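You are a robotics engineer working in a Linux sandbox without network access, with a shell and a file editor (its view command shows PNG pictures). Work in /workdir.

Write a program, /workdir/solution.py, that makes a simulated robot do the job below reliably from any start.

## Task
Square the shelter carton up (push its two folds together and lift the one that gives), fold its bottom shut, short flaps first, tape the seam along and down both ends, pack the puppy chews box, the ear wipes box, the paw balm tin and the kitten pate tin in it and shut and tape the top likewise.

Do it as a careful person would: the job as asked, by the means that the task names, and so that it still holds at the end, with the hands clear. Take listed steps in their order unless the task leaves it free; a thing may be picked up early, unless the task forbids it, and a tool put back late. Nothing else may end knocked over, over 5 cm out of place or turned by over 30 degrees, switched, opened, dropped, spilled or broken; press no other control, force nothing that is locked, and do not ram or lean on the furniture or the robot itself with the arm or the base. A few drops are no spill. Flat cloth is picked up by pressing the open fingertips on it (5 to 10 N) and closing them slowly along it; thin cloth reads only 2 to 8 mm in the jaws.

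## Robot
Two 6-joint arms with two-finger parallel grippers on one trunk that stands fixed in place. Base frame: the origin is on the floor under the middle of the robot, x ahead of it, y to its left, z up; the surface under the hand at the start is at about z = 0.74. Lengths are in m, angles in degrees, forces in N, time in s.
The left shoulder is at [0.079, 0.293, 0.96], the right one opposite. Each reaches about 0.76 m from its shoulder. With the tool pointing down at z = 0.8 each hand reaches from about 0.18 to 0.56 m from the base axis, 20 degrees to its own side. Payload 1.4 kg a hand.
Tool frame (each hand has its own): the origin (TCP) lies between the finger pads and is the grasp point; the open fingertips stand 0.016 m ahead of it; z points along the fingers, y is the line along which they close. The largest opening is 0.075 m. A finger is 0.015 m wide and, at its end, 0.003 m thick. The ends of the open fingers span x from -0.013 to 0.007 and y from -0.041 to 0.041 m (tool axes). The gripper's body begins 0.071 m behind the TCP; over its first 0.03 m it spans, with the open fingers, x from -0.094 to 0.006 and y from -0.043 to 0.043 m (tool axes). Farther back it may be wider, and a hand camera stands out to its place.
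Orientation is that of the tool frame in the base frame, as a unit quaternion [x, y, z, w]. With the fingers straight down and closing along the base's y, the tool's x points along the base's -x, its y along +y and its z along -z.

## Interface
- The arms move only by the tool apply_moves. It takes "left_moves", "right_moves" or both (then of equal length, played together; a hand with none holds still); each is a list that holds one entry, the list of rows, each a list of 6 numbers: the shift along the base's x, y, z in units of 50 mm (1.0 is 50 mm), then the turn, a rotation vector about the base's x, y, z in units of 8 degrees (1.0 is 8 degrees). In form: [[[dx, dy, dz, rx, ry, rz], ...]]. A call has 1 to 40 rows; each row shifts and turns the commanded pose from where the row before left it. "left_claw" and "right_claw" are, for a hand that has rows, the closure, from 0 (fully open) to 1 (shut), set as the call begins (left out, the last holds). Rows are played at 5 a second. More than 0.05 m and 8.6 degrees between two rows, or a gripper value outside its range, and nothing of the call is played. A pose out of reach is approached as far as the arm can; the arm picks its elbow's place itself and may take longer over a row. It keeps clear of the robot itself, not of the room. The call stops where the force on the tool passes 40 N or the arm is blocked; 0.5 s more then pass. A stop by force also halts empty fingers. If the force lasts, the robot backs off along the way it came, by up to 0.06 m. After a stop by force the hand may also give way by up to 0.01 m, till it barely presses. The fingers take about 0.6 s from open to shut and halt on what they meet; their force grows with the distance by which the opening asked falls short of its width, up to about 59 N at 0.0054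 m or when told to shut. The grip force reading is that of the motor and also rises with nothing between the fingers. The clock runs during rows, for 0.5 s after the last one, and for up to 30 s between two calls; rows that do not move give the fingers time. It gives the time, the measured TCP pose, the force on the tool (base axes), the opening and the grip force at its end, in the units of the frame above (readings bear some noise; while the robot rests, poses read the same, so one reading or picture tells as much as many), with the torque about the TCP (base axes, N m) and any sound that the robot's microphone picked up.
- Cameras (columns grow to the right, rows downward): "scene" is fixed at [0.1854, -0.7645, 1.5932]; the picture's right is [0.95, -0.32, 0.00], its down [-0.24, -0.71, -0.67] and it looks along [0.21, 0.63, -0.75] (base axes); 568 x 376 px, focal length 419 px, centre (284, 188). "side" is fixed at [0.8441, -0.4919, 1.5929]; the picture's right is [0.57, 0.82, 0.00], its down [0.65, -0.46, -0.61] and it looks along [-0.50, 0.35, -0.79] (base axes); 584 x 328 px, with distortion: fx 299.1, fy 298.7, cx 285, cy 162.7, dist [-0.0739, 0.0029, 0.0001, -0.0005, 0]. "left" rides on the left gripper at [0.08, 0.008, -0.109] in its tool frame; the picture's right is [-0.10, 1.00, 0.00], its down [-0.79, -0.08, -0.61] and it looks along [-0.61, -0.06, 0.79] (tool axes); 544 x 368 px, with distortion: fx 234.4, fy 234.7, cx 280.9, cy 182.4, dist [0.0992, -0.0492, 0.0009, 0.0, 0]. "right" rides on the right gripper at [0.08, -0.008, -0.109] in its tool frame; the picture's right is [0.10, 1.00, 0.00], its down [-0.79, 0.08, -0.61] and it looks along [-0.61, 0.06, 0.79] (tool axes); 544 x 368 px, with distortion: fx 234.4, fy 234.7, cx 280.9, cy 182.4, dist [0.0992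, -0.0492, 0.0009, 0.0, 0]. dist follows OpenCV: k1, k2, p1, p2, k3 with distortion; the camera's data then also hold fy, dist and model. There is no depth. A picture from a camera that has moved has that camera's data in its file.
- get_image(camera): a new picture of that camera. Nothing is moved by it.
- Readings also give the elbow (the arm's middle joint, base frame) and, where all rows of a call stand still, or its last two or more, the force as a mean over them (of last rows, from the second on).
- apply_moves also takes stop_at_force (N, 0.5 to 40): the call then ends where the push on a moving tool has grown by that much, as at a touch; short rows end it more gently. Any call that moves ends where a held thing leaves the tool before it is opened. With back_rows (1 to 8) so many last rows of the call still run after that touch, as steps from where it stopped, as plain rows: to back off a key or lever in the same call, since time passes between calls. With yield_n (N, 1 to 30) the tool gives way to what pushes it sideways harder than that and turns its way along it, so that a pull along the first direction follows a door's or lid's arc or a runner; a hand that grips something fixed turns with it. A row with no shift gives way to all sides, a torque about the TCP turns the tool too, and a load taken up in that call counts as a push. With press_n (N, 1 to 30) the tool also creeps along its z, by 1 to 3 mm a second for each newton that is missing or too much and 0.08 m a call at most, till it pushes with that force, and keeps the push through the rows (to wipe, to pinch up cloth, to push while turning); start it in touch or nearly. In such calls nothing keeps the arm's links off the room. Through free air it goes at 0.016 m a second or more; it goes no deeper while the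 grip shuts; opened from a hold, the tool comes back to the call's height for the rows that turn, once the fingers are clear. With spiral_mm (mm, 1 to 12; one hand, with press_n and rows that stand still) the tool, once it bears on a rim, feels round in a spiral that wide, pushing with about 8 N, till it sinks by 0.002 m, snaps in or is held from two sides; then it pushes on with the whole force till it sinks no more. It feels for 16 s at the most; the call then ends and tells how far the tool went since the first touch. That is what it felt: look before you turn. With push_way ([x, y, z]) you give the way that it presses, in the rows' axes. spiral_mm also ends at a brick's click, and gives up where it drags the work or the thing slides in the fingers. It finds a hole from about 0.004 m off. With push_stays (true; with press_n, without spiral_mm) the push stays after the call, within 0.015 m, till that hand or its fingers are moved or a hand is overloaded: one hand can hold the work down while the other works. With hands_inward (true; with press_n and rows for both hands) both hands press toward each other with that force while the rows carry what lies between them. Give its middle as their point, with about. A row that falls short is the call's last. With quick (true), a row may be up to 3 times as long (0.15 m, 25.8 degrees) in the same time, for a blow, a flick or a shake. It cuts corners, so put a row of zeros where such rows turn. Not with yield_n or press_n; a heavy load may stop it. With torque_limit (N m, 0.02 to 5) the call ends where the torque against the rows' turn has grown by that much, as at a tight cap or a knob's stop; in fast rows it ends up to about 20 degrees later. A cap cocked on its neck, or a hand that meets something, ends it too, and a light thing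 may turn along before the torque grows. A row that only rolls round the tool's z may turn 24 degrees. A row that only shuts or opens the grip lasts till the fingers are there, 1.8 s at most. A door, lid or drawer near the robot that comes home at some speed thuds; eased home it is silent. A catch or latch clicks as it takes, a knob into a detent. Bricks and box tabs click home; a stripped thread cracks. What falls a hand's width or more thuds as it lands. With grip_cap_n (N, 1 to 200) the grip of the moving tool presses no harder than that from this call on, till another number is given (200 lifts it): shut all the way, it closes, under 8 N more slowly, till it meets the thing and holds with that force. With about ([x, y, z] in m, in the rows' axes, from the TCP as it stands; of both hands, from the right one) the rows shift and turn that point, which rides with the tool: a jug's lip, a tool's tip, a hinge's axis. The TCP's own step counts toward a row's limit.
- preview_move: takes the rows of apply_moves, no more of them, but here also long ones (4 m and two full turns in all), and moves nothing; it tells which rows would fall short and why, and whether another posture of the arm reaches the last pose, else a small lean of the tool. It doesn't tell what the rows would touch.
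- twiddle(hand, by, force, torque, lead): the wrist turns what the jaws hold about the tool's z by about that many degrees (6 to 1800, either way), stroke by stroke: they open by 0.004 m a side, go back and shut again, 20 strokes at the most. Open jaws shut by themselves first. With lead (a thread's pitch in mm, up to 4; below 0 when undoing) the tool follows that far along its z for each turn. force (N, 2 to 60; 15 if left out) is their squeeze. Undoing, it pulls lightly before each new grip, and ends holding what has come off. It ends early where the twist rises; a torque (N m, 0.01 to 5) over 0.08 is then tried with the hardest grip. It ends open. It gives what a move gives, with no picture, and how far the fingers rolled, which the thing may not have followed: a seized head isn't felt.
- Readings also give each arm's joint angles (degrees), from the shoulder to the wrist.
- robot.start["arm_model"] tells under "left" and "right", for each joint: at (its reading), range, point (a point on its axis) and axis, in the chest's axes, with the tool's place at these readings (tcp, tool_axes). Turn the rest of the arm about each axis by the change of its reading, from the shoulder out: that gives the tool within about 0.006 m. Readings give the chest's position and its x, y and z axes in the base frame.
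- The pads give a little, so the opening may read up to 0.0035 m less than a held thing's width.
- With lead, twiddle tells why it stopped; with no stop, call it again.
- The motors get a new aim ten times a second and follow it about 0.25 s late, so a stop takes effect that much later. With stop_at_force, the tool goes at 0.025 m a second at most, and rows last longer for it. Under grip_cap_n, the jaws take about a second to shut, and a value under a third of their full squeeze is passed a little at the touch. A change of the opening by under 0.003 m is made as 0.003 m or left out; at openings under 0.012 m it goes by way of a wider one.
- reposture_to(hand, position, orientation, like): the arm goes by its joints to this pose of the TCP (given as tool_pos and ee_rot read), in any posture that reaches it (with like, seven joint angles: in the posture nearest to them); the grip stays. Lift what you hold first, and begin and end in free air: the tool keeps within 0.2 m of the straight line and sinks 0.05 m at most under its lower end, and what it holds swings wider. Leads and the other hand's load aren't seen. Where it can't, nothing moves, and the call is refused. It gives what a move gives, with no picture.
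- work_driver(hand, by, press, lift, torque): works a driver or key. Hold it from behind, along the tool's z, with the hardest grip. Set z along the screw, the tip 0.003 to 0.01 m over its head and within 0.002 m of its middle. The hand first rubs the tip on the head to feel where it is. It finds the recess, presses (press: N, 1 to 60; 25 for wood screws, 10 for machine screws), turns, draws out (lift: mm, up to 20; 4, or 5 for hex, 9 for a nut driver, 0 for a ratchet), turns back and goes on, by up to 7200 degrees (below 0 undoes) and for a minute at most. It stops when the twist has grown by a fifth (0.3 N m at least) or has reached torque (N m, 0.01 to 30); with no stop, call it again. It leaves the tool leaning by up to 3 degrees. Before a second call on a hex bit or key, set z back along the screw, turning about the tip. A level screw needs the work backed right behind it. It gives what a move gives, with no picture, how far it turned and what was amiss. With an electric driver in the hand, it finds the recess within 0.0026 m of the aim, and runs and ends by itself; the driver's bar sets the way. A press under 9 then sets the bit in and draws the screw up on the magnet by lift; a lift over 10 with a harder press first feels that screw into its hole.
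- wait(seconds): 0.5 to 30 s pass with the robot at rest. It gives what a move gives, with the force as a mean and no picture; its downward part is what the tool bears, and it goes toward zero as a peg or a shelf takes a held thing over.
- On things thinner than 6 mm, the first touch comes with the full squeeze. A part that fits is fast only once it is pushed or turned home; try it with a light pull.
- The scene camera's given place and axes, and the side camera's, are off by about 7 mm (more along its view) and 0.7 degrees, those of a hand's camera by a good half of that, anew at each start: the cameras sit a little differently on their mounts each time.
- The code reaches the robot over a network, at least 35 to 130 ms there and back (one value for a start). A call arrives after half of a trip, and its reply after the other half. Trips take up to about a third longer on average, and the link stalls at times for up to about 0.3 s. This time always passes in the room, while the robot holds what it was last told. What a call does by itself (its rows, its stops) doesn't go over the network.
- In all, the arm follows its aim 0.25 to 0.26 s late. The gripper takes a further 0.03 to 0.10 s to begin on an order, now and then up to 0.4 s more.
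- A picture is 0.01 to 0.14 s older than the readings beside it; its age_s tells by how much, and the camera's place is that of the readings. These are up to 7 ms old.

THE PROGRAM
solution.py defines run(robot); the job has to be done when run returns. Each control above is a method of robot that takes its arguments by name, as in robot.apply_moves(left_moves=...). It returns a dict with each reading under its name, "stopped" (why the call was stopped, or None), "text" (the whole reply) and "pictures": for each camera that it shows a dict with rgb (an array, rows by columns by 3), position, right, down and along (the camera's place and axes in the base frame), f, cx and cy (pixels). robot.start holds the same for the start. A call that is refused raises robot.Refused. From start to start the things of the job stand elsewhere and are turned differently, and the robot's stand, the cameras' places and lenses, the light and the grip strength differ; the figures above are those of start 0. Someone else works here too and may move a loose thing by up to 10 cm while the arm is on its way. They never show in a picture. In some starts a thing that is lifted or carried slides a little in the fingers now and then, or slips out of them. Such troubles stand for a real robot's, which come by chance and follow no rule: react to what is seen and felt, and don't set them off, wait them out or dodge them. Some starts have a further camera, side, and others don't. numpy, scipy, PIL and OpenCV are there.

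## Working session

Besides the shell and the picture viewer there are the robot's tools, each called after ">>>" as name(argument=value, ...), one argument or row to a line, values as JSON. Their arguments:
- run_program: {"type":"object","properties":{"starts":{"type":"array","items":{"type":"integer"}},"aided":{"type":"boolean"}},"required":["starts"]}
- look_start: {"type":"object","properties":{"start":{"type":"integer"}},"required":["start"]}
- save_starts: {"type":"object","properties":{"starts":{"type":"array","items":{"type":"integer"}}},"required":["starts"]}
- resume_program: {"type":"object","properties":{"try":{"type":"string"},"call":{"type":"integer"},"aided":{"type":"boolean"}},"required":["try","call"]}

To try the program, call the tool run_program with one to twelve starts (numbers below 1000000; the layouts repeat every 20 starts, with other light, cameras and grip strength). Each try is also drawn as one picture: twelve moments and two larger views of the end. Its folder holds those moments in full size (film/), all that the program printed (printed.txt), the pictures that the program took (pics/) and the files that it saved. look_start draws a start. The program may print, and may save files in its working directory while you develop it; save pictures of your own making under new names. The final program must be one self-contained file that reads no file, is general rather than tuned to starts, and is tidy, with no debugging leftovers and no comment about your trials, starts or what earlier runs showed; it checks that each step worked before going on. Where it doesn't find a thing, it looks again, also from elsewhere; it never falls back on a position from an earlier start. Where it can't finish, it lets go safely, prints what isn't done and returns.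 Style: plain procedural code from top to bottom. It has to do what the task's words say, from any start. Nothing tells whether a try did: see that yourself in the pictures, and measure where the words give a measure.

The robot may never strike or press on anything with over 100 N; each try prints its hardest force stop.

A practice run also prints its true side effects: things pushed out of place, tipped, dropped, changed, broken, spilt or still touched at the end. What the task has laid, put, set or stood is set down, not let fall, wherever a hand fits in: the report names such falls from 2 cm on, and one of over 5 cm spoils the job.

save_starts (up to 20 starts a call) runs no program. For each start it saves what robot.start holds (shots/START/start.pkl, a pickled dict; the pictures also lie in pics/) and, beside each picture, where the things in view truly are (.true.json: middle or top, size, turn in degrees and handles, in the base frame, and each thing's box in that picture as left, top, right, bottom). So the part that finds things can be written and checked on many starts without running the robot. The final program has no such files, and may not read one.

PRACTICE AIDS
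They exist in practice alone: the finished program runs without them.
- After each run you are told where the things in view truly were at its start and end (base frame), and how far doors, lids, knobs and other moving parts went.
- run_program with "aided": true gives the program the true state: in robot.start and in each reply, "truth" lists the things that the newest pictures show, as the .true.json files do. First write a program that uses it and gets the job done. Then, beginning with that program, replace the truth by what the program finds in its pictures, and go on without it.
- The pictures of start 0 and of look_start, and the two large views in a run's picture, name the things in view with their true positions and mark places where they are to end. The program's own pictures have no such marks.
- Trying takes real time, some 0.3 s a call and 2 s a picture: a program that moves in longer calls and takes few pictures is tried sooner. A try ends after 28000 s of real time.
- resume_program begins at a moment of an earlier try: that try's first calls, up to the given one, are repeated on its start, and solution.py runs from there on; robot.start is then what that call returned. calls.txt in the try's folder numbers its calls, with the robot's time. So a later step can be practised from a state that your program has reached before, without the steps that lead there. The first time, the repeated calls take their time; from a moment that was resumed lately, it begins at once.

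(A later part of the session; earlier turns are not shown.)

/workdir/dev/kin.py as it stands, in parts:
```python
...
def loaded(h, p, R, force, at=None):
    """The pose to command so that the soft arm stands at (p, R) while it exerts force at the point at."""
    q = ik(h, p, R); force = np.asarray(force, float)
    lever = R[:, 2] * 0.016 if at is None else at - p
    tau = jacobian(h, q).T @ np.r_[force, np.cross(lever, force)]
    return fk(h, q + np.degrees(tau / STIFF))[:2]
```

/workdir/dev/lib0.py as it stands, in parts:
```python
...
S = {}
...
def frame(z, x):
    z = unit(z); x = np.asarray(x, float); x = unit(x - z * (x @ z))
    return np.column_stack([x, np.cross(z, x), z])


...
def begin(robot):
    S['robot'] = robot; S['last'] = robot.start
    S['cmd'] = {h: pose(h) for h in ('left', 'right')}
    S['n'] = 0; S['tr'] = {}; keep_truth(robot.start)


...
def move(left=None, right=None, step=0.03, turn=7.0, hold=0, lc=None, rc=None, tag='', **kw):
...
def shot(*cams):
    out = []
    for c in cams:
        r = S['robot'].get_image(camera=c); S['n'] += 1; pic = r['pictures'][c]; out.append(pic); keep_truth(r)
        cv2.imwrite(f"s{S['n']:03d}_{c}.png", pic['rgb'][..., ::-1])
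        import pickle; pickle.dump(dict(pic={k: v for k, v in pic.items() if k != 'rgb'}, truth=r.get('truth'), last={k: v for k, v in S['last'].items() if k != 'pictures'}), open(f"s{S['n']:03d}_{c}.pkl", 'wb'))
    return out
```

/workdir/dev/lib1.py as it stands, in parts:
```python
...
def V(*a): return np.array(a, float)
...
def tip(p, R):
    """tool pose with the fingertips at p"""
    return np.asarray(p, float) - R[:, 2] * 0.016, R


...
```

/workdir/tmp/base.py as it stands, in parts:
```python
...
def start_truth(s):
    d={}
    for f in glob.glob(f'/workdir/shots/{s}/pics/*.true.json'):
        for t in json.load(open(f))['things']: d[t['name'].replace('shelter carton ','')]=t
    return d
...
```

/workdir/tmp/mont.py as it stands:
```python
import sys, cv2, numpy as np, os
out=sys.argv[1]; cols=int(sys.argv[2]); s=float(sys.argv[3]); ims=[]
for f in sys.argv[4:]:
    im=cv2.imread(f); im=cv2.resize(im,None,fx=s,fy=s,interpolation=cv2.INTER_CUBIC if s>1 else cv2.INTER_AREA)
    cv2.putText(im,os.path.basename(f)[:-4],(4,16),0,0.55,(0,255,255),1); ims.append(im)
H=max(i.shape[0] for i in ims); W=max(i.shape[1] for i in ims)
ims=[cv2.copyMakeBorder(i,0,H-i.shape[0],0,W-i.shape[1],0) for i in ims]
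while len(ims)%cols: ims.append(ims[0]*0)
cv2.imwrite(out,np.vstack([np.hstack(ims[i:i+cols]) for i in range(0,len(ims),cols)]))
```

```bash
cd /workdir && cat dev/e4.py dev/vis.py tmp/base.py tmp/dry.py tmp/lg.sh mk.sh; ls runs; ls runs/010_start13
```

```text
def carton():
    t = S['tr']['shelter carton']; C = V(*t['centre'][:2], 0.74); a = np.radians(t['yaw'])
    u = V(np.cos(a), np.sin(a), 0); return C, u, np.cross(Z, u)


def run(robot):
    begin(robot)
    C, u, v = carton()
    T = lambda side, fwd, x: frame(-Z + u * np.tan(np.radians(side)) + v * np.tan(np.radians(fwd)), x)
    for tl, tr in [(14, 30), (27, 30), (14, 42)]:
        shot('scene')
        C, u, v = carton()
        L = C - 0.11 * u; H = C + 0.11 * u; F = C + 0.26 * u
        Rl = T(tl, 10, -v); Rr = T(-tr, 10, -v)
        move(left=[tip(L - 0.012 * u + 0.06 * Z, Rl)], right=[tip(F + 0.015 * u + 0.06 * Z, Rr)], lc=1, rc=1, tag='above')
        move(left=[tip(L - 0.012 * u + 0.0 * Z, Rl)], right=[tip(F + 0.015 * u + 0.002 * Z, Rr)], step=0.015, tag='down')
        pl = tip(L - 0.003 * u + 0.001 * Z, Rl)
        for f, z in [(2, 0), (4, 0.01), (8, 0.012), (12, 0.012), (16, 0.012), (20, 0.012), (24, 0.012)]:
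            pr = tip(F - 0.001 * u + (0.002 + z) * Z, Rr)
            move(left=[loaded('left', *pl, f * u - (2 + 0.2 * f) * Z)], right=[loaded('right', *pr, -f * u)], step=0.004, tag=f'in {f} {z}')
            if S['tr']['left wall']['now'] > 5 or S['last']['stopped']: break
        shot('left', 'right')
        if S['tr']['left wall']['now'] > 5: return
        move(left=[pl, tip(L - 0.012 * u + 0.06 * Z, Rl)], right=[tip(F + 0.01 * u + 0.004 * Z, Rr), tip(F + 0.015 * u + 0.06 * Z, Rr)], step=0.01, tag='off')

def project(pic, P):
    """Pixel coordinates of base-frame points in a picture."""
    d = np.asarray(P, float) - pic['position']
    depth = np.maximum(d @ pic['along'], 1e-3)
    x, y = (d @ pic['right']) / depth, (d @ pic['down']) / depth
    if 'dist' in pic:
        k1, k2, p1, p2, k3 = pic['dist']
        r2 = np.minimum(x * x + y * y, 2.4)
        g = 1 + k1 * r2 + k2 * r2 ** 2 + k3 * r2 ** 3
        x, y = x * g + 2 * p1 * x * y + p2 * (r2 + 2 * x * x), y * g + p1 * (r2 + 2 * y * y) + 2 * p2 * x * y
    return np.stack([pic['cx'] + pic['f'] * x, pic['cy'] + pic.get('fy', pic['f']) * y], -1)


def rays(pic, uv):
    """Base-frame directions of the lines of sight through pixels."""
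    K = np.array([[pic['f'], 0, pic['cx']], [0, pic.get('fy', pic['f']), pic['cy']], [0, 0, 1]])
    n = cv2.undistortPointsIter(np.asarray(uv, float).reshape(-1, 1, 2), K, np.asarray(pic.get('dist', np.zeros(5)), float), None, None, (3, 30, 1e-7))[:, 0]
    return n[:, :1] * pic['right'] + n[:, 1:] * pic['down'] + pic['along']


def on_plane(pic, uv, z):
    d = rays(pic, uv)
    return pic['position'] + d * ((z - pic['position'][2]) / d[:, 2:])
import pickle, json, glob, sys, os
for f in ('lib0','kin','lib1','vis'): exec(open(f'/workdir/dev/{f}.py').read())
def load_start(s): return pickle.load(open(f'/workdir/shots/{s}/start.pkl','rb'))
def start_truth(s):
    d={}
    for f in glob.glob(f'/workdir/shots/{s}/pics/*.true.json'):
        for t in json.load(open(f))['things']: d[t['name'].replace('shelter carton ','')]=t
    return d
def load_shot(f):
    f=f.rsplit('.',1)[0]; d=pickle.load(open(f+'.pkl','rb')); p=d['pic']; p['rgb']=cv2.imread(f+'.png')[...,::-1].copy(); p['truth']={t['name'].replace('shelter carton ',''):t for t in d['truth'] or []}; p['last']=d['last']; return p
def ortho(pic,x0,x1,y0,y1,z,res):
    xs=np.arange(x1,x0,-res); ys=np.arange(y1,y0,-res)
    P=np.stack(list(np.meshgrid(xs,ys,indexing='ij'))+[np.full((len(xs),len(ys)),z)],-1)
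    uv=project(pic,P).astype(np.float32)
    return cv2.remap(pic['rgb'],uv[...,0],uv[...,1],cv2.INTER_CUBIC)[...,::-1].copy()
def trace(d):
    out=[]
    with open(d+'/trace.pkl','rb') as f:
        while True:
            try: out.append(pickle.load(f))
            except EOFError: return out
"""kinematic dry run of solution.py: python3 tmp/dry.py START  |  python3 tmp/dry.py runs/xxx CALL"""
import sys, os, pickle, runpy, tempfile, copy
exec(open('/workdir/tmp/base.py').read())
class Mock:
    class Refused(Exception): pass
    def __init__(s, start):
        s.start=start; s.r=dict(start); s.r['pictures']={}; s.c={h:pose(h,start) for h in SIDE}
    def apply_moves(s, **k):
        for h in SIDE:
            if h+'_moves' in k:
                p,R=s.c[h]; rows=k[h+'_moves'][0]; assert 1<=len(rows)<=40
                for row in rows:
                    assert np.linalg.norm(row[:3])<=1.0001 and np.linalg.norm(row[3:])<=1.07, row
                    p=p+np.array(row[:3])*.05; R=Rot.from_rotvec(np.radians(row[3:])*8).as_matrix()@R
                s.c[h]=p,R; s.r[h+'_tool_pos']=list(p); s.r[h+'_ee_rot']=list(Rot.from_matrix(R).as_quat())
        s.r['clock']+=0.5+0.2*len(rows); return dict(s.r)
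    def get_image(s,camera): return dict(pictures={camera:s.start['pictures'][camera]},truth=s.r.get('truth'))
    def wait(s,seconds): return dict(s.r)
    def preview_move(s,**k): return dict(text='')
if sys.argv[1].isdigit():
    st=load_start(int(sys.argv[1])); st['truth']=list(start_truth(int(sys.argv[1])).values())
else:
    d=sys.argv[1].rstrip('/'); st=load_start(int(d.split('start')[1].split('_')[0])%20); tr={}
    es=[e for e in trace(d) if e['n']<=int(sys.argv[2])]
    for e in es:
        for t in e['r'].get('truth') or []: tr[t['name']]=t
    st.update(es[-1]['r']); st['truth']=list(tr.values())
os.chdir(tempfile.mkdtemp())
g=runpy.run_path('/workdir/solution.py'); g['run'](Mock(st))
import re
L=open('log.txt').read(); print('dry ok; min margin', min(map(float,re.findall(r' m=(-?\d+)',L))))
if '-v' in sys.argv: print('\n'.join(l for l in L.split('\n') if l[:1]!=' '))
#!/bin/bash
# latest log, one line a call
d=${1:-$(ls -d /workdir/runs/* | tail -1)}; echo $d
python3 - "$d" <<'P'
import sys,re
t=open(sys.argv[1]+'/log.txt').read().replace('\n    ',' # ').replace('stopped in row','STOP').replace('the force on the tool changed by as much as','force').replace('pe gun','gun').replace('| carton','C').replace('| inside','I')
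t=re.sub(r' a=0,0,0| w=0.0| t=[\d.]+','',t)
last=None;out=[]
for l in t.split('\n'):
    m=re.search(r' \| gun.*',l)
    if m:
        if m.group(0)==last: l=l.replace(last,'')
        last=m.group(0)
    out.append(l)
print('\n'.join(out))
P
#!/bin/bash
cd /workdir; cat dev/lib0.py dev/kin.py dev/lib1.py "$@" > solution.py; python3 -m py_compile solution.py
002_start0
003_start0
004_start0
005_start13
006_start13
007_start13
008_start13
009_start13
010_start13
calls.txt
film
film.png
log.txt
pics
printed.txt
s001_scene.pkl
s001_scene.png
s011_left.pkl
s011_left.png
s012_right.pkl
s012_right.png
s014_scene.pkl
s014_scene.png
s024_left.pkl
s024_left.png
s025_right.pkl
s025_right.png
s027_scene.pkl
s027_scene.png
s037_left.pkl
s037_left.png
s038_right.pkl
s038_right.png
solution.py
trace.pkl
```

View /workdir/start0/pics/000_scene.png

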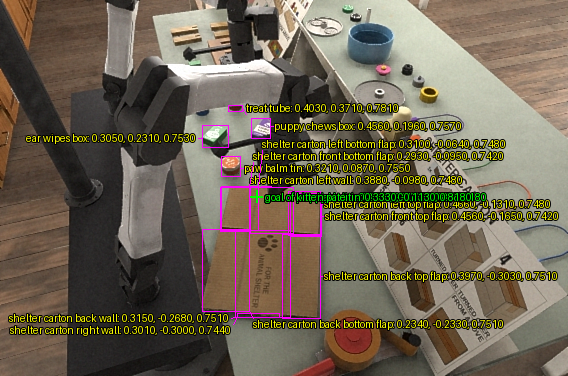

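View /workdir/runs/010_start13/film.png

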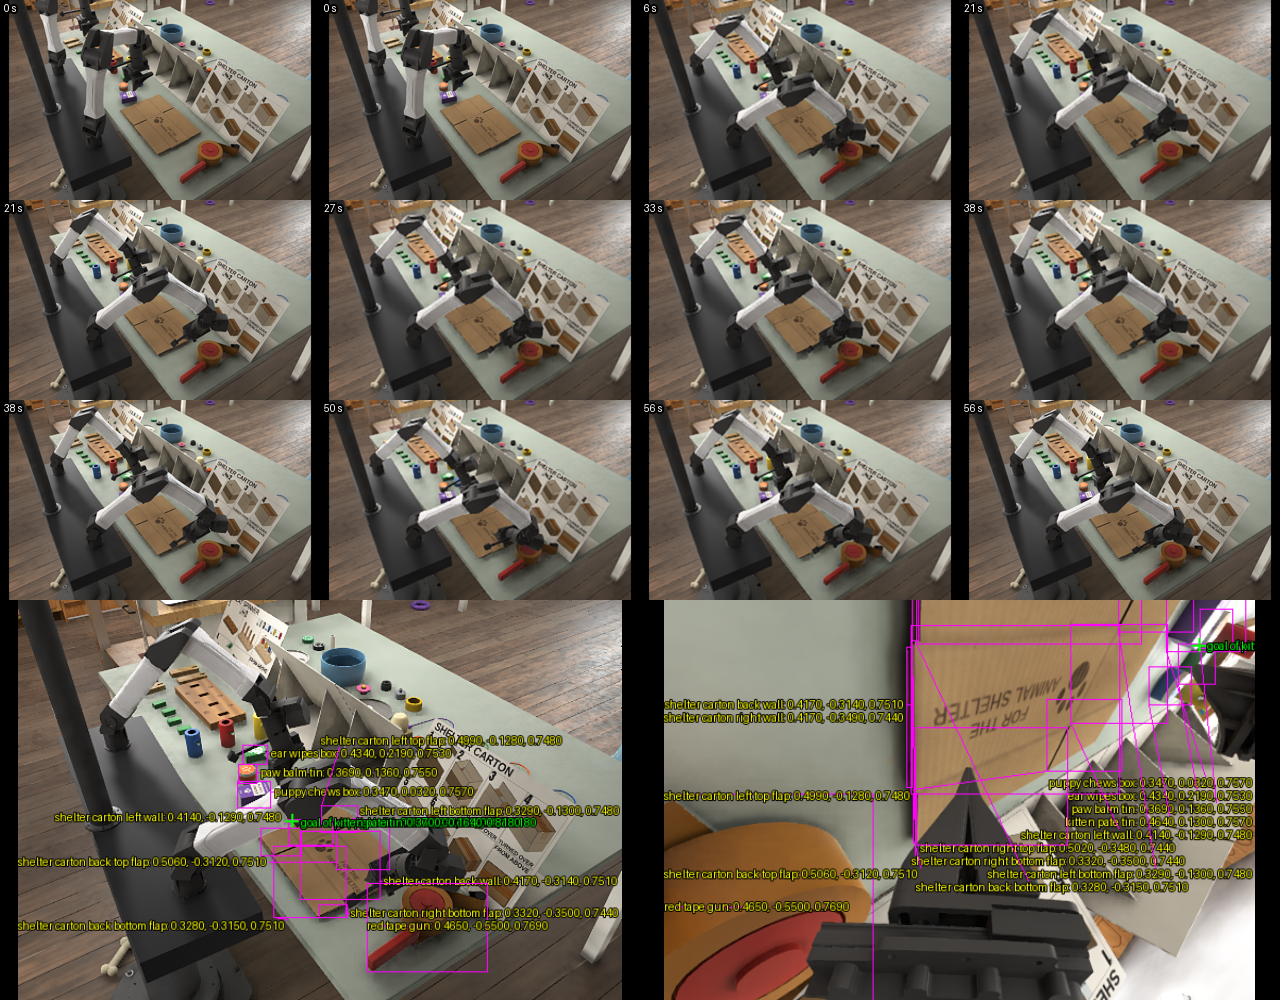

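```bash
cd /workdir && python3 - <<'P'
exec(open('tmp/base.py').read())
for k,t in start_truth(13).items(): print(k,{a:b for a,b in t.items() if a not in('name','box')})
P
cat runs/010_start13/printed.txt
```

```text
shelter carton {'centre': [0.405, -0.136, 0.742], 'size': [0.22, 0.101, 0.004], 'yaw': -86.0, 'tilt': 0, 'foot_top_z': [0.74, 0.743]}
puppy chews box {'centre': [0.353, 0.031, 0.757], 'size': [0.055, 0.085, 0.034], 'yaw': -100.0, 'tilt': 0, 'foot_top_z': [0.74, 0.774]}
inside {'top': [0.361, -0.139, 0.818], 'size': [0.208, 0.138], 'yaw': -86.0}
ear wipes box {'centre': [0.434, 0.219, 0.753], 'size': [0.045, 0.07, 0.026], 'yaw': -98.0, 'tilt': 0, 'foot_top_z': [0.74, 0.766]}
paw balm tin {'centre': [0.369, 0.136, 0.755], 'size': [0.052, 0.052, 0.03], 'yaw': 14.0, 'tilt': 0, 'foot_top_z': [0.74, 0.77]}
kitten pate tin {'centre': [0.464, 0.13, 0.757], 'size': [0.056, 0.056, 0.034], 'yaw': -68.0, 'tilt': 0, 'foot_top_z': [0.74, 0.774]}
left bottom flap {'centre': [0.318, -0.107, 0.748], 'handles': [[0.29, -0.133, 0.749]], 'moves': 'turns', 'axis': [0.07, -1.0, 0.03], 'pivot': [0.356, -0.104, 0.748], 'now': 0.0, 'shut_open': [90.0, 0.0]}
front bottom flap {'centre': [0.317, -0.142, 0.742], 'handles': [[0.284, -0.109, 0.742]], 'moves': 'turns', 'axis': [-0.07, 1.0, 0.0], 'pivot': [0.355, -0.139, 0.742], 'now': 0.0, 'shut_open': [90.0, 0.0]}
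left wall {'centre': [0.403, -0.101, 0.748], 'moves': 'turns', 'axis': [-1.0, -0.07, 0.0], 'pivot': [0.408, -0.176, 0.749], 'now': 2.0, 'shut_open': [90.0, 0.0]}
keeper cap {'centre': [0.291, 0.468, 0.749], 'size': [0.025, 0.043, 0.018], 'yaw': -93.0, 'tilt': 0, 'foot_top_z': [0.74, 0.758]}
treat tube {'centre': [0.388, 0.329, 0.781], 'size': [0.076, 0.046, 0.082], 'yaw': -80.0, 'tilt': 0, 'foot_top_z': [0.74, 0.822]}
back bottom flap {'centre': [0.327, -0.292, 0.751], 'handles': [[0.3, -0.329, 0.751]], 'moves': 'turns', 'axis': [0.07, -1.0, 0.0], 'pivot': [0.365, -0.289, 0.751], 'now': 0.0, 'shut_open': [90.0, 0.0]}
left top flap {'centre': [0.487, -0.095, 0.748], 'handles': [[0.517, -0.093, 0.748]], 'moves': 'turns', 'axis': [-0.07, 1.0, -0.03], 'pivot': [0.449, -0.098, 0.748], 'now': 0.0, 'shut_open': [90.0, 0.0]}
front top flap {'centre': [0.494, -0.13, 0.742], 'handles': [[0.523, -0.128, 0.742]], 'moves': 'turns', 'axis': [0.07, -1.0, 0.0], 'pivot': [0.456, -0.133, 0.742], 'now': 0.0, 'shut_open': [90.0, 0.0]}
back wall {'centre': [0.415, -0.286, 0.751], 'moves': 'turns', 'axis': [-1.0, -0.07, 0.0], 'pivot': [0.423, -0.395, 0.749], 'now': 178.0, 'shut_open': [90.0, 0.0]}
```

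```bash
cd /workdir && cat >> dev/lib1.py <<'P'


def carton():
    t = S['tr']['shelter carton']; C = V(*t['centre'][:2], 0.74); a = np.radians(t['yaw'])
    u = V(np.cos(a), np.sin(a), 0); return C, u, np.cross(Z, u)


def tand(a): return np.tan(np.radians(a))
def sind(a): return np.sin(np.radians(a))
def cosd(a): return np.cos(np.radians(a))
P
cat > dev/e5.py <<'P'

def run(robot):
    begin(robot)
    C, u, v = carton()
    P = lambda a, b, c: C + a * u + b * v + c * Z
    T = lambda side, fwd, x: frame(-Z + u * tand(side) + v * tand(fwd), x)
    Rl = T(10, 5, -v); Rr = T(0, 15, -u)
    move(left=[tip(P(-0.04, 0, 0.06), Rl)], right=[tip(P(0.2, -0.145, 0.08), Rr)], lc=0.3, rc=1, tag='above')
    move(left=[tip(P(-0.04, 0, 0.012), Rl), loaded('left', *tip(P(-0.04, 0, 0.008), Rl), -12 * Z)], right=[tip(P(0.2, -0.145, 0.002), Rr)], step=0.015, tag='down')
    shot('scene')
    move(right=[tip(P(0.2, -0.1265 + 0.002, 0.002), Rr)], step=0.005, tag='touch')
    for b in (15, 35, 60, 90):
        pts = [tip(P(0.2, -0.0505 - 0.074 * cosd(a), 0.002 + 0.070 * sind(a)), Rr) for a in (b - 10, b)]
        move(right=pts, step=0.006, tag=f'lift {b}')
        shot('scene')
    move(right=[tip(P(0.2, -0.145, 0.08), Rr)], tag='off')
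    shot('scene', 'left', 'right')
P
./mk.sh dev/e5.py && python3 tmp/dry.py 13 -v
```

```text
dry ok; min margin 17.0
[1] t=4.5 above  | l 401,-93,816 e=0,0,0 a=0,0,0 F=0,0,-1 w=74.9 m=24 | r 270,-346,835 e=0,0,0 a=0,0,0 F=0,0,1 w=74.9 m=25
[2] t=6.6 down  | l 398,-82,751 e=0,0,0 a=0,0,0 F=0,0,-1 w=74.9 m=30 | r 270,-346,757 e=0,0,0 a=0,0,0 F=0,0,1 w=74.9 m=17
[4] t=8.1 touch  | r 291,-344,757 e=0,0,0 a=0,0,0 F=0,0,1 w=74.9 m=21
[5] t=9.6 lift 15  | r 293,-344,776 e=0,0,0 a=0,0,0 F=0,0,1 w=74.9 m=23
[7] t=11.3 lift 35  | r 304,-344,798 e=0,0,0 a=0,0,0 F=0,0,1 w=74.9 m=27
[9] t=13.2 lift 60  | r 328,-342,818 e=0,0,0 a=0,0,0 F=0,0,1 w=74.9 m=33
[11] t=15.3 lift 90  | r 364,-339,827 e=0,0,0 a=0,0,0 F=0,0,1 w=74.9 m=42
[13] t=16.6 off  | r 270,-346,835 e=0,0,0 a=0,0,0 F=0,0,1 w=74.9 m=25
```

>>> run_program(
  starts=[13],
  aided=true,
)

```text
start 13: the program ran to its end; ended at 20 s after 16 calls; force stops 0; side effects: shelter carton left is still touched; picture: runs/011_start13/film.png
truly, at the start (base frame, m): shelter carton middle [0.405, -0.136, 0.742], turned -86.0 degrees; puppy chews box middle [0.353, 0.031, 0.757], turned -100.0 degrees; shelter carton inside top [0.361, -0.139, 0.818], turned -86.0 degrees; ear wipes box middle [0.434, 0.219, 0.753], turned -98.0 degrees; paw balm tin middle [0.369, 0.136, 0.755], turned 14.0 degrees; kitten pate tin middle [0.464, 0.13, 0.757], turned -68.0 degrees; shelter carton left bottom flap middle [0.318, -0.107, 0.748], turned to 0.0 degrees (shut 90.0, open 0.0); shelter carton front bottom flap middle [0.317, -0.142, 0.742], turned to 0.0 degrees (shut 90.0, open 0.0); shelter carton left wall middle [0.403, -0.101, 0.748], turned to 2.0 degrees (shut 90.0, open 0.0); keeper cap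 middle [0.291, 0.468, 0.749], turned -93.0 degrees; treat tube middle [0.278, 0.326, 0.781], turned -83.0 degrees; shelter carton back bottom flap middle [0.327, -0.292, 0.751], turned to 0.0 degrees (shut 90.0, open 0.0); shelter carton left top flap middle [0.487, -0.095, 0.748], turned to 0.0 degrees (shut 90.0, open 0.0); shelter carton front top flap middle [0.494, -0.13, 0.742], turned to 0.0 degrees (shut 90.0, open 0.0); treat tube middle [0.388, 0.329, 0.781], turned -80.0 degrees; shelter carton back wall middle [0.415, -0.286, 0.751], turned to 178.0 degrees (shut 90.0, open 0.0)
truly, at the end (base frame, m): shelter carton middle [0.405, -0.136, 0.742], turned -86.0 degrees; puppy chews box middle [0.353, 0.031, 0.757], turned -100.0 degrees; shelter carton inside top [0.361, -0.139, 0.818], turned -86.0 degrees; ear wipes box middle [0.434, 0.219, 0.753], turned -98.0 degrees; paw balm tin middle [0.369, 0.136, 0.755], turned 14.0 degrees; kitten pate tin middle [0.464, 0.13, 0.757], turned -68.0 degrees; shelter carton left wall middle [0.403, -0.101, 0.748], turned to 2.0 degrees (shut 90.0, open 0.0); shelter carton left bottom flap middle [0.318, -0.107, 0.748], turned to 0.0 degrees (shut 90.0, open 0.0); shelter carton left top flap middle [0.487, -0.095, 0.748], turned to 0.0 degrees (shut 90.0, open 0.0); shelter carton front bottom flap middle [0.317, -0.142, 0.742], turned to 0.0 degrees (shut 90.0, open 0.0); shelter carton front top flap middle [0.494, -0.13, 0.742], turned to 0.0 degrees (shut 90.0, open 0.0); shelter carton right bottom flap middle [0.333, -0.326, 0.744], turned to -0.1 degrees (shut 90.0, open 0.0); shelter carton back bottom flap middle [0.327, -0.292, 0.752], turned to -1.3 degrees (shut 90.0, open 0.0); shelter carton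 right wall middle [0.418, -0.321, 0.744], turned to 2.0 degrees (shut 90.0, open 0.0); shelter carton back wall middle [0.415, -0.286, 0.751], turned to 178.0 degrees (shut 90.0, open 0.0); shelter carton back top flap middle [0.504, -0.279, 0.751], turned to 0.0 degrees (shut 90.0, open 0.0)
truly, parts that move: shelter carton left bottom flap turns from 90 (shut) to 0 (open) degrees: 0 at the start, 0 to 0 on the way, 0 at the end; shelter carton front bottom flap turns from 90 (shut) to 0 (open) degrees: 0 at the start, 0 to 0 on the way, 0 at the end; shelter carton left wall turns from 90 (shut) to 0 (open) degrees: 2 at the start, 2 to 2 on the way, 2 at the end; shelter carton back bottom flap turns from 90 (shut) to 0 (open) degrees: 0 at the start, -1.3 to 0.5 on the way, -1.3 at the end; shelter carton left top flap turns from 90 (shut) to 0 (open) degrees: 0 at the start, 0 to 0 on the way, 0 at the end; shelter carton front top flap turns from 90 (shut) to 0 (open) degrees: 0 at the start, 0 to 0 on the way, 0 at the end; shelter carton back wall turns from 90 (shut) to 0 (open) degrees: 178 at the start, 178 to 178 on the way, 178 at the end; shelter carton right wall turns from 90 (shut) to 0 (open) degrees: 2 at the start, 2 to 2 on the way, 2 at the end
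```

```bash
cd /workdir && tmp/lg.sh && python3 tmp/mont.py tmp/a.png 3 1 runs/011_start13/s*.png
```

```text
/workdir/runs/011_start13
[1] above  | l 402,-92,815 e=1,2,-1 F=-2,2,1 w=53.1 m=25 | r 270,-347,837 e=0,-1,1 F=0,0,0 m=25 # bw=178 lw=2 rw=2 C 405,-136,742 y-86 0 | gun 456,-536,769 y9 0
[2] down  | l 402,-90,768 e=4,-8,17 a=-3,0,0 F=1,1,21 w=52.8 m=29 | r 270,-346,758 e=0,0,1 F=0,-1,0 m=18 # bw=178 lw=2 rw=2 C 405,-136,742 y-86 0
[4] touch  | r 288,-345,758 e=-3,-1,1 a=0,1,0 F=-2,0,0 m=21 # bw=178 lw=2 rw=2 C 405,-136,742 y-86 0
[5] lift 15  | r 292,-346,776 e=-1,-1,0 F=0,-1,0 m=23 # bbf=-1 bw=178 lw=2 rw=2 C 405,-136,742 y-86 0
[7] lift 35  | r 304,-344,798 e=0,-1,0 F=-1,0,-2 m=27 # bbf=-1 bw=178 lw=2 rw=2 C 405,-136,742 y-86 0
[9] lift 60  | r 328,-343,819 e=0,-1,1 F=0,0,0 m=33 # bbf=-1 bw=178 lw=2 rw=2 C 405,-136,742 y-86 0
[11] lift 90  | r 364,-341,828 e=0,-1,1 F=-1,0,0 m=42 # bbf=-1 bw=178 lw=2 rw=2 C 405,-136,742 y-86 0
[13] off  | r 271,-348,836 e=1,-2,1 F=0,1,-1 m=25 # bbf=-1 bw=178 lw=2 rw=2 C 405,-136,742 y-86 0
```

View /workdir/tmp/a.png

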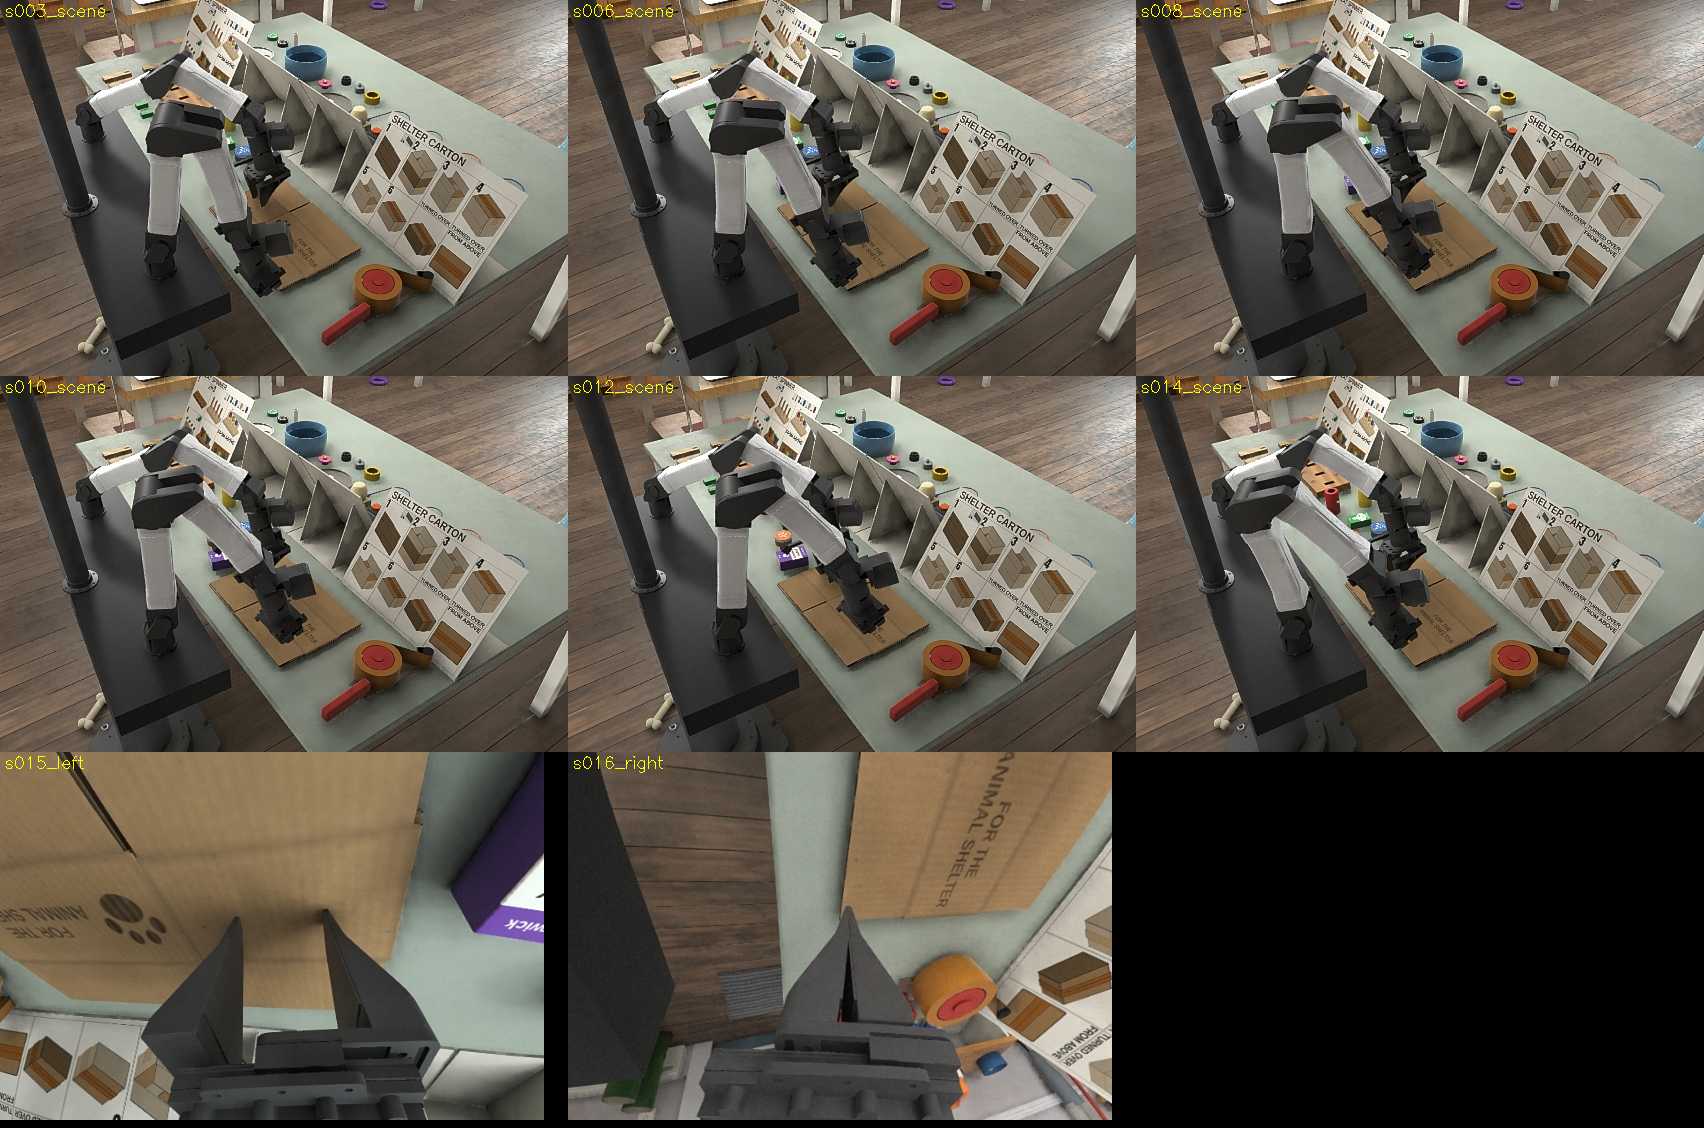

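```bash
cd /workdir && cat > dev/e5.py <<'P'

def run(robot):
    begin(robot)
    C, u, v = carton()
    P = lambda a, b, c: C + a * u + b * v + c * Z
    T = lambda side, fwd, x: frame(-Z + u * tand(side) + v * tand(fwd), x)
    Rl = T(10, 5, -v); Rr = T(0, 28, -u)
    move(left=[tip(P(-0.02, 0, 0.06), Rl)], right=[tip(P(0.16, -0.145, 0.08), Rr)], lc=0.3, rc=1, tag='above')
    move(left=[tip(P(-0.02, 0, 0.012), Rl), loaded('left', *tip(P(-0.02, 0, 0.011), Rl), -14 * Z)], right=[tip(P(0.16, -0.145, 0.002), Rr)], step=0.015, tag='down')
    shot('scene')
    move(right=[loaded('right', *tip(P(0.16, -0.1265, 0.002), Rr), 5 * v)], step=0.005, tag='touch')
    shot('right')
    for b, f in ((12, 5), (25, 4), (45, 2), (70, 1), (90, 0)):
        pts = [loaded('right', *tip(P(0.16, -0.0505 - 0.072 * cosd(a), 0.002 + 0.066 * sind(a)), Rr), f * v) for a in (b - 6, b)]
        move(right=pts, step=0.006, tag=f'lift {b}')
        shot('scene')
    move(right=[tip(P(0.16, -0.145, 0.08), Rr)], tag='off')
    shot('scene', 'left', 'right')
P
./mk.sh dev/e5.py && python3 tmp/dry.py 13
```

```text
dry ok; min margin 1.0
```

>>> run_program(
  starts=[13],
  aided=true,
)

```text
start 13: the program ran to its end; ended at 21 s after 19 calls; force stops 0; side effects: shelter carton left is still touched; picture: runs/012_start13/film.png
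truly, at the start (base frame, m): shelter carton middle [0.405, -0.136, 0.742], turned -86.0 degrees; puppy chews box middle [0.353, 0.031, 0.757], turned -100.0 degrees; shelter carton inside top [0.361, -0.139, 0.818], turned -86.0 degrees; ear wipes box middle [0.434, 0.219, 0.753], turned -98.0 degrees; paw balm tin middle [0.369, 0.136, 0.755], turned 14.0 degrees; kitten pate tin middle [0.464, 0.13, 0.757], turned -68.0 degrees; shelter carton left bottom flap middle [0.318, -0.107, 0.748], turned to 0.0 degrees (shut 90.0, open 0.0); shelter carton front bottom flap middle [0.317, -0.142, 0.742], turned to 0.0 degrees (shut 90.0, open 0.0); shelter carton left wall middle [0.403, -0.101, 0.748], turned to 2.0 degrees (shut 90.0, open 0.0); keeper cap middle [0.291, 0.468, 0.749], turned -93.0 degrees; treat tube middle [0.278, 0.326, 0.781], turned -83.0 degrees; shelter carton back bottom flap middle [0.327, -0.292, 0.751], turned to 0.0 degrees (shut 90.0, open 0.0); shelter carton left top flap middle [0.487, -0.095, 0.748], turned to 0.0 degrees (shut 90.0, open 0.0); shelter carton front top flap middle [0.494, -0.13, 0.742], turned to 0.0 degrees (shut 90.0, open 0.0); treat tube middle [0.388, 0.329, 0.781], turned -80.0 degrees; shelter carton back wall middle [0.415, -0.286, 0.751], turned to 178.0 degrees (shut 90.0, open 0.0)
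truly, at the end (base frame, m): shelter carton middle [0.409, -0.135, 0.742], turned -84.0 degrees; puppy chews box middle [0.353, 0.031, 0.757], turned -100.0 degrees; shelter carton inside top [0.365, -0.14, 0.818], turned -84.0 degrees; ear wipes box middle [0.434, 0.219, 0.753], turned -98.0 degrees; paw balm tin middle [0.369, 0.136, 0.755], turned 14.0 degrees; kitten pate tin middle [0.464, 0.13, 0.757], turned -68.0 degrees; shelter carton left wall middle [0.405, -0.1, 0.748], turned to 2.0 degrees (shut 90.0, open 0.0); shelter carton left bottom flap middle [0.321, -0.109, 0.748], turned to 0.0 degrees (shut 90.0, open 0.0); shelter carton left top flap middle [0.49, -0.091, 0.748], turned to 0.0 degrees (shut 90.0, open 0.0); shelter carton front bottom flap middle [0.321, -0.144, 0.742], turned to 0.0 degrees (shut 90.0, open 0.0); shelter carton front top flap middle [0.497, -0.126, 0.742], turned to 0.0 degrees (shut 90.0, open 0.0); shelter carton back bottom flap middle [0.336, -0.293, 0.751], turned to -0.8 degrees (shut 90.0, open 0.0); shelter carton right bottom flap middle [0.343, -0.328, 0.744], turned to 0.1 degrees (shut 90.0, open 0.0); shelter carton back wall middle [0.424, -0.284, 0.751], turned to 178.0 degrees (shut 90.0, open 0.0); shelter carton right wall middle [0.428, -0.319, 0.744], turned to 2.0 degrees (shut 90.0, open 0.0); shelter carton back top flap middle [0.513, -0.275, 0.751], turned to 0.0 degrees (shut 90.0, open 0.0)
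truly, parts that move: shelter carton left bottom flap turns from 90 (shut) to 0 (open) degrees: 0 at the start, 0 to 0 on the way, 0 at the end; shelter carton front bottom flap turns from 90 (shut) to 0 (open) degrees: 0 at the start, 0 to 0 on the way, 0 at the end; shelter carton left wall turns from 90 (shut) to 0 (open) degrees: 2 at the start, 2 to 2 on the way, 2 at the end; shelter carton back bottom flap turns from 90 (shut) to 0 (open) degrees: 0 at the start, -16.6 to 0.5 on the way, -0.8 at the end; shelter carton left top flap turns from 90 (shut) to 0 (open) degrees: 0 at the start, 0 to 0 on the way, 0 at the end; shelter carton front top flap turns from 90 (shut) to 0 (open) degrees: 0 at the start, 0 to 0 on the way, 0 at the end; shelter carton back wall turns from 90 (shut) to 0 (open) degrees: 178 at the start, 178 to 178 on the way, 178 at the end; shelter carton right wall turns from 90 (shut) to 0 (open) degrees: 2 at the start, 2 to 2 on the way, 2 at the end
```

```bash
cd /workdir && tmp/lg.sh && python3 tmp/mont.py tmp/a.png 4 0.75 $(ls -d runs/* | tail -1)/s*.png
```

```text
/workdir/runs/012_start13
[1] above  | l 403,-111,816 e=1,2,0 F=-2,2,1 w=53.1 m=11 | r 264,-306,835 e=0,0,1 a=-1,0,0 F=0,0,0 m=9 # bw=178 lw=2 rw=2 C 405,-136,742 y-86 0
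[2] down  | l 402,-110,769 e=3,-11,18 a=-4,-1,0 F=1,0,17 w=52.8 m=20 | r 264,-305,757 e=0,1,0 F=0,0,0 m=1 # bw=178 lw=2 rw=2 C 405,-136,742 y-86 0
[4] touch  | r 288,-307,759 e=-14,2,-7 a=0,4,0 F=-4,-2,2 m=5 # bw=178 lw=2 rw=2 C 407,-135,742 y-85 0 | gun 456,-536,769 y9 0
[6] lift 12  | r 292,-308,772 e=-15,1,-8 a=-1,4,0 F=-2,0,-4 m=6 # bbf=-9 bw=178 lw=2 rw=2 C 408,-135,742 y-84 0
[8] lift 25  | r 294,-307,784 e=-14,0,-8 a=-1,4,0 F=-1,-1,-6 m=8 # bbf=-17 bw=178 lw=2 rw=2 C 409,-135,742 y-84 0
[10] lift 45  | r 315,-305,807 e=0,0,0 F=0,0,0 m=13 # bbf=-1 bw=178 lw=2 rw=2 C 409,-135,742 y-84 0
[12] lift 70  | r 338,-301,821 e=0,1,1 F=0,-1,-1 m=19 # bbf=-1 bw=178 lw=2 rw=2 C 409,-135,742 y-84 0
[14] lift 90  | r 358,-298,823 e=0,1,1 F=0,0,0 m=24 # bbf=-1 bw=178 lw=2 rw=2 C 409,-135,742 y-84 0
[16] off  | r 265,-306,834 e=1,1,0 F=1,0,0 m=9 # bbf=-1 bw=178 lw=2 rw=2 C 409,-135,742 y-84 0
```

View /workdir/tmp/a.png

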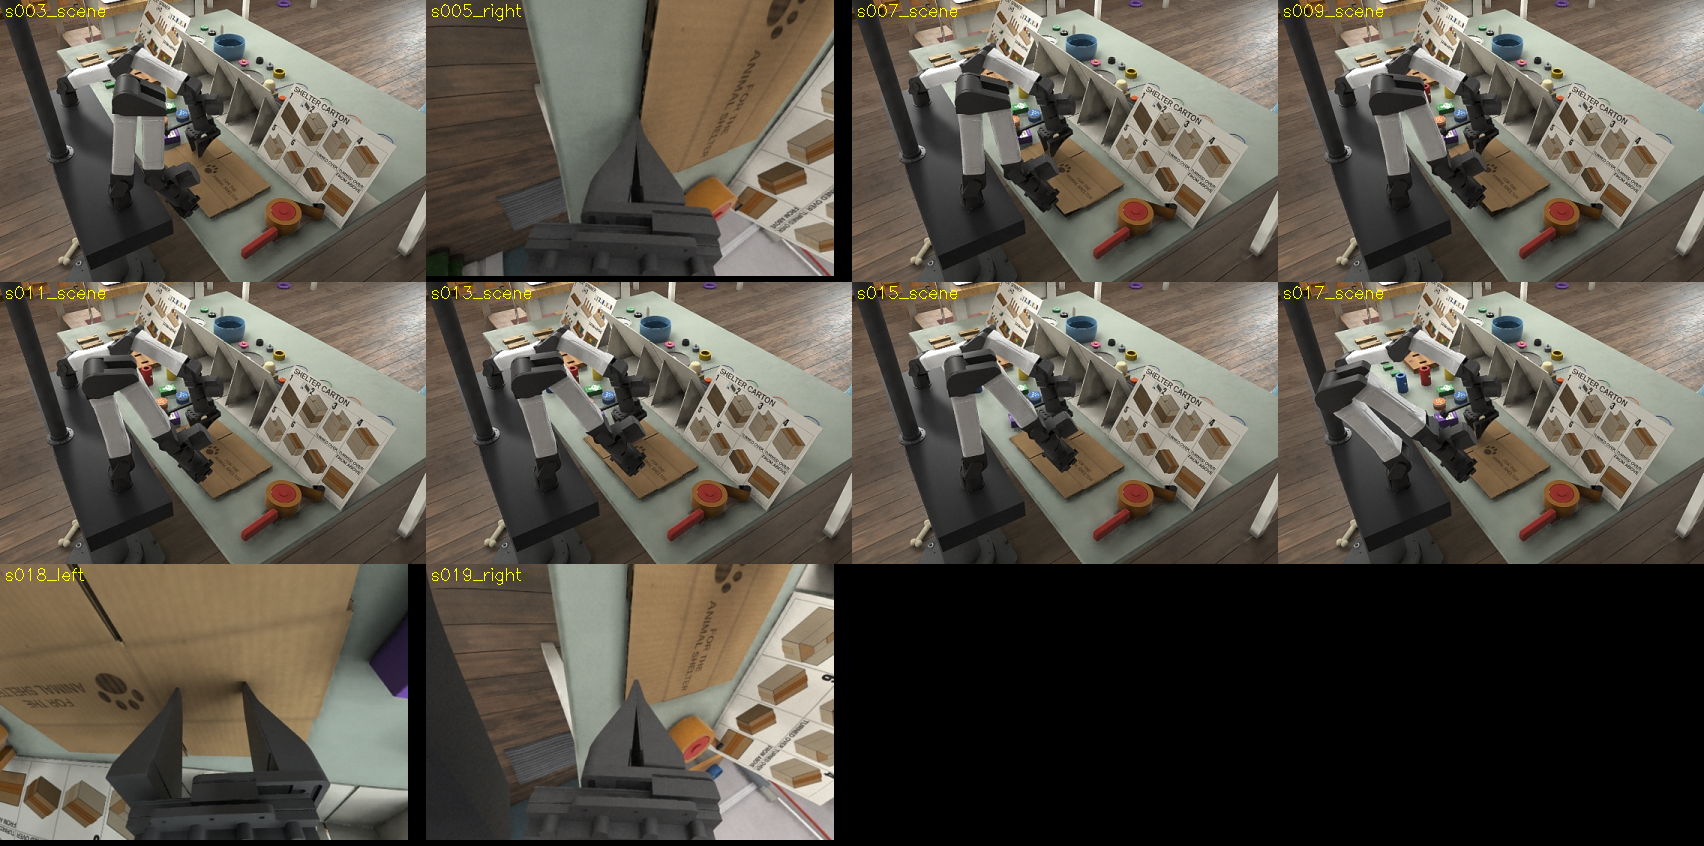

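```bash
cd /workdir && sed -i "s/f\"={t\['now'\]:.0f}\"/f\"={t['now']:.1f}\"/" dev/lib1.py && cat > dev/e6.py <<'P'

def run(robot):
    begin(robot)
    T = lambda side, fwd, x: frame(-Z + u * tand(side) + v * tand(fwd), x)
    for tl, tr, zr in [(32, 8, 0.002), (32, 30, 0.0055), (32, 30, 0.0075)]:
        shot('scene')
        C, u, v = carton()
        L = C - 0.11 * u; H = C + 0.11 * u; F = C + 0.26 * u
        Rl = T(tl, 10, -v); Rr = T(-tr, 10, -v)
        move(left=[tip(L - 0.012 * u + 0.06 * Z, Rl)], right=[tip(F + 0.012 * u + 0.06 * Z, Rr)], lc=1, rc=1, tag='above')
        move(left=[tip(L - 0.012 * u + 0.0 * Z, Rl)], right=[tip(F + 0.012 * u + zr * Z, Rr)], step=0.015, tag='down')
        pl = tip(L - 0.003 * u + 0.001 * Z, Rl)
        for f, z in [(3, 0), (8, 0.0), (12, 0.012), (18, 0.012), (24, 0.012), (30, 0.012)]:
            pr = tip(F + 0.002 * u + (zr + z) * Z, Rr)
            move(left=[loaded('left', *pl, f * u - (2 + 0.1 * f) * Z)], right=[loaded('right', *pr, -f * u)], step=0.004, tag=f'in {f} {z}')
            if f == 8: shot('right')
            if S['tr']['left wall']['now'] > 5 or S['last']['stopped']: break
        shot('left', 'right')
        if S['tr']['left wall']['now'] > 5: return
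        move(left=[pl, tip(L - 0.012 * u + 0.06 * Z, Rl)], right=[tip(F + 0.01 * u + 0.004 * Z, Rr), tip(F + 0.012 * u + 0.06 * Z, Rr)], step=0.01, tag='off')
P
./mk.sh dev/e6.py && python3 tmp/dry.py 13
```

```text
dry ok; min margin 21.0
```

>>> run_program(
  starts=[13],
  aided=true,
)

```text
start 13: the program ran to its end; ended at 34 s after 25 calls; force stops 0; side effects: shelter carton is still touched; shelter carton right is still touched; picture: runs/013_start13/film.png
truly, at the start (base frame, m): shelter carton middle [0.405, -0.136, 0.742], turned -86.0 degrees; puppy chews box middle [0.353, 0.031, 0.757], turned -100.0 degrees; shelter carton inside top [0.361, -0.139, 0.818], turned -86.0 degrees; ear wipes box middle [0.434, 0.219, 0.753], turned -98.0 degrees; paw balm tin middle [0.369, 0.136, 0.755], turned 14.0 degrees; kitten pate tin middle [0.464, 0.13, 0.757], turned -68.0 degrees; shelter carton left bottom flap middle [0.318, -0.107, 0.748], turned to 0.0 degrees (shut 90.0, open 0.0); shelter carton front bottom flap middle [0.317, -0.142, 0.742], turned to 0.0 degrees (shut 90.0, open 0.0); shelter carton left wall middle [0.403, -0.101, 0.748], turned to 2.0 degrees (shut 90.0, open 0.0); keeper cap middle [0.291, 0.468, 0.749], turned -93.0 degrees; treat tube middle [0.278, 0.326, 0.781], turned -83.0 degrees; shelter carton back bottom flap middle [0.327, -0.292, 0.751], turned to 0.0 degrees (shut 90.0, open 0.0); shelter carton left top flap middle [0.487, -0.095, 0.748], turned to 0.0 degrees (shut 90.0, open 0.0); shelter carton front top flap middle [0.494, -0.13, 0.742], turned to 0.0 degrees (shut 90.0, open 0.0); treat tube middle [0.388, 0.329, 0.781], turned -80.0 degrees; shelter carton back wall middle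 [0.415, -0.286, 0.751], turned to 178.0 degrees (shut 90.0, open 0.0)
truly, at the end (base frame, m): puppy chews box middle [0.344, 0.037, 0.757], turned -91.0 degrees; shelter carton inside top [0.361, -0.103, 0.819], turned -88.0 degrees; ear wipes box middle [0.434, 0.219, 0.753], turned -98.0 degrees; paw balm tin middle [0.369, 0.136, 0.755], turned 14.0 degrees; kitten pate tin middle [0.464, 0.13, 0.757], turned -68.0 degrees; shelter carton left wall middle [0.405, -0.066, 0.756], turned to 7.4 degrees (shut 90.0, open 0.0); shelter carton right wall middle [0.411, -0.286, 0.751], turned to 7.4 degrees (shut 90.0, open 0.0); shelter carton left bottom flap middle [0.32, -0.068, 0.756], turned to 0.0 degrees (shut 90.0, open 0.0); shelter carton right bottom flap middle [0.326, -0.288, 0.751], turned to -0.0 degrees (shut 90.0, open 0.0); shelter carton back wall middle [0.41, -0.25, 0.765], turned to 172.6 degrees (shut 90.0, open 0.0); shelter carton left top flap middle [0.49, -0.063, 0.756], turned to -0.0 degrees (shut 90.0, open 0.0); shelter carton back bottom flap middle [0.321, -0.253, 0.765], turned to -0.0 degrees (shut 90.0, open 0.0); shelter carton front bottom flap middle [0.317, -0.104, 0.742], turned to 0.0 degrees (shut 90.0, open 0.0); shelter carton front top flap middle [0.494, -0.099, 0.742], turned to 0.0 degrees (shut 90.0, open 0.0); shelter carton back top flap middle [0.499, -0.248, 0.765], turned to -0.0 degrees (shut 90.0, open 0.0); red tape gun middle [0.456, -0.536, 0.769], turned 9.0 degrees
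truly, parts that move: shelter carton left bottom flap turns from 90 (shut) to 0 (open) degrees: 0 at the start, 0 to 0 on the way, 0 at the end; shelter carton front bottom flap turns from 90 (shut) to 0 (open) degrees: 0 at the start, 0 to 0 on the way, 0 at the end; shelter carton left wall turns from 90 (shut) to 0 (open) degrees: 2 at the start, 2 to 7.4 on the way, 7.4 at the end; shelter carton back bottom flap turns from 90 (shut) to 0 (open) degrees: 0 at the start, 0 to 0 on the way, -0 at the end; shelter carton left top flap turns from 90 (shut) to 0 (open) degrees: 0 at the start, 0 to 0 on the way, -0 at the end; shelter carton front top flap turns from 90 (shut) to 0 (open) degrees: 0 at the start, 0 to 0 on the way, 0 at the end; shelter carton back wall turns from 90 (shut) to 0 (open) degrees: 178 at the start, 172.6 to 178 on the way, 172.6 at the end; shelter carton right wall turns from 90 (shut) to 0 (open) degrees: 2 at the start, 2 to 7.4 on the way, 7.4 at the end
```

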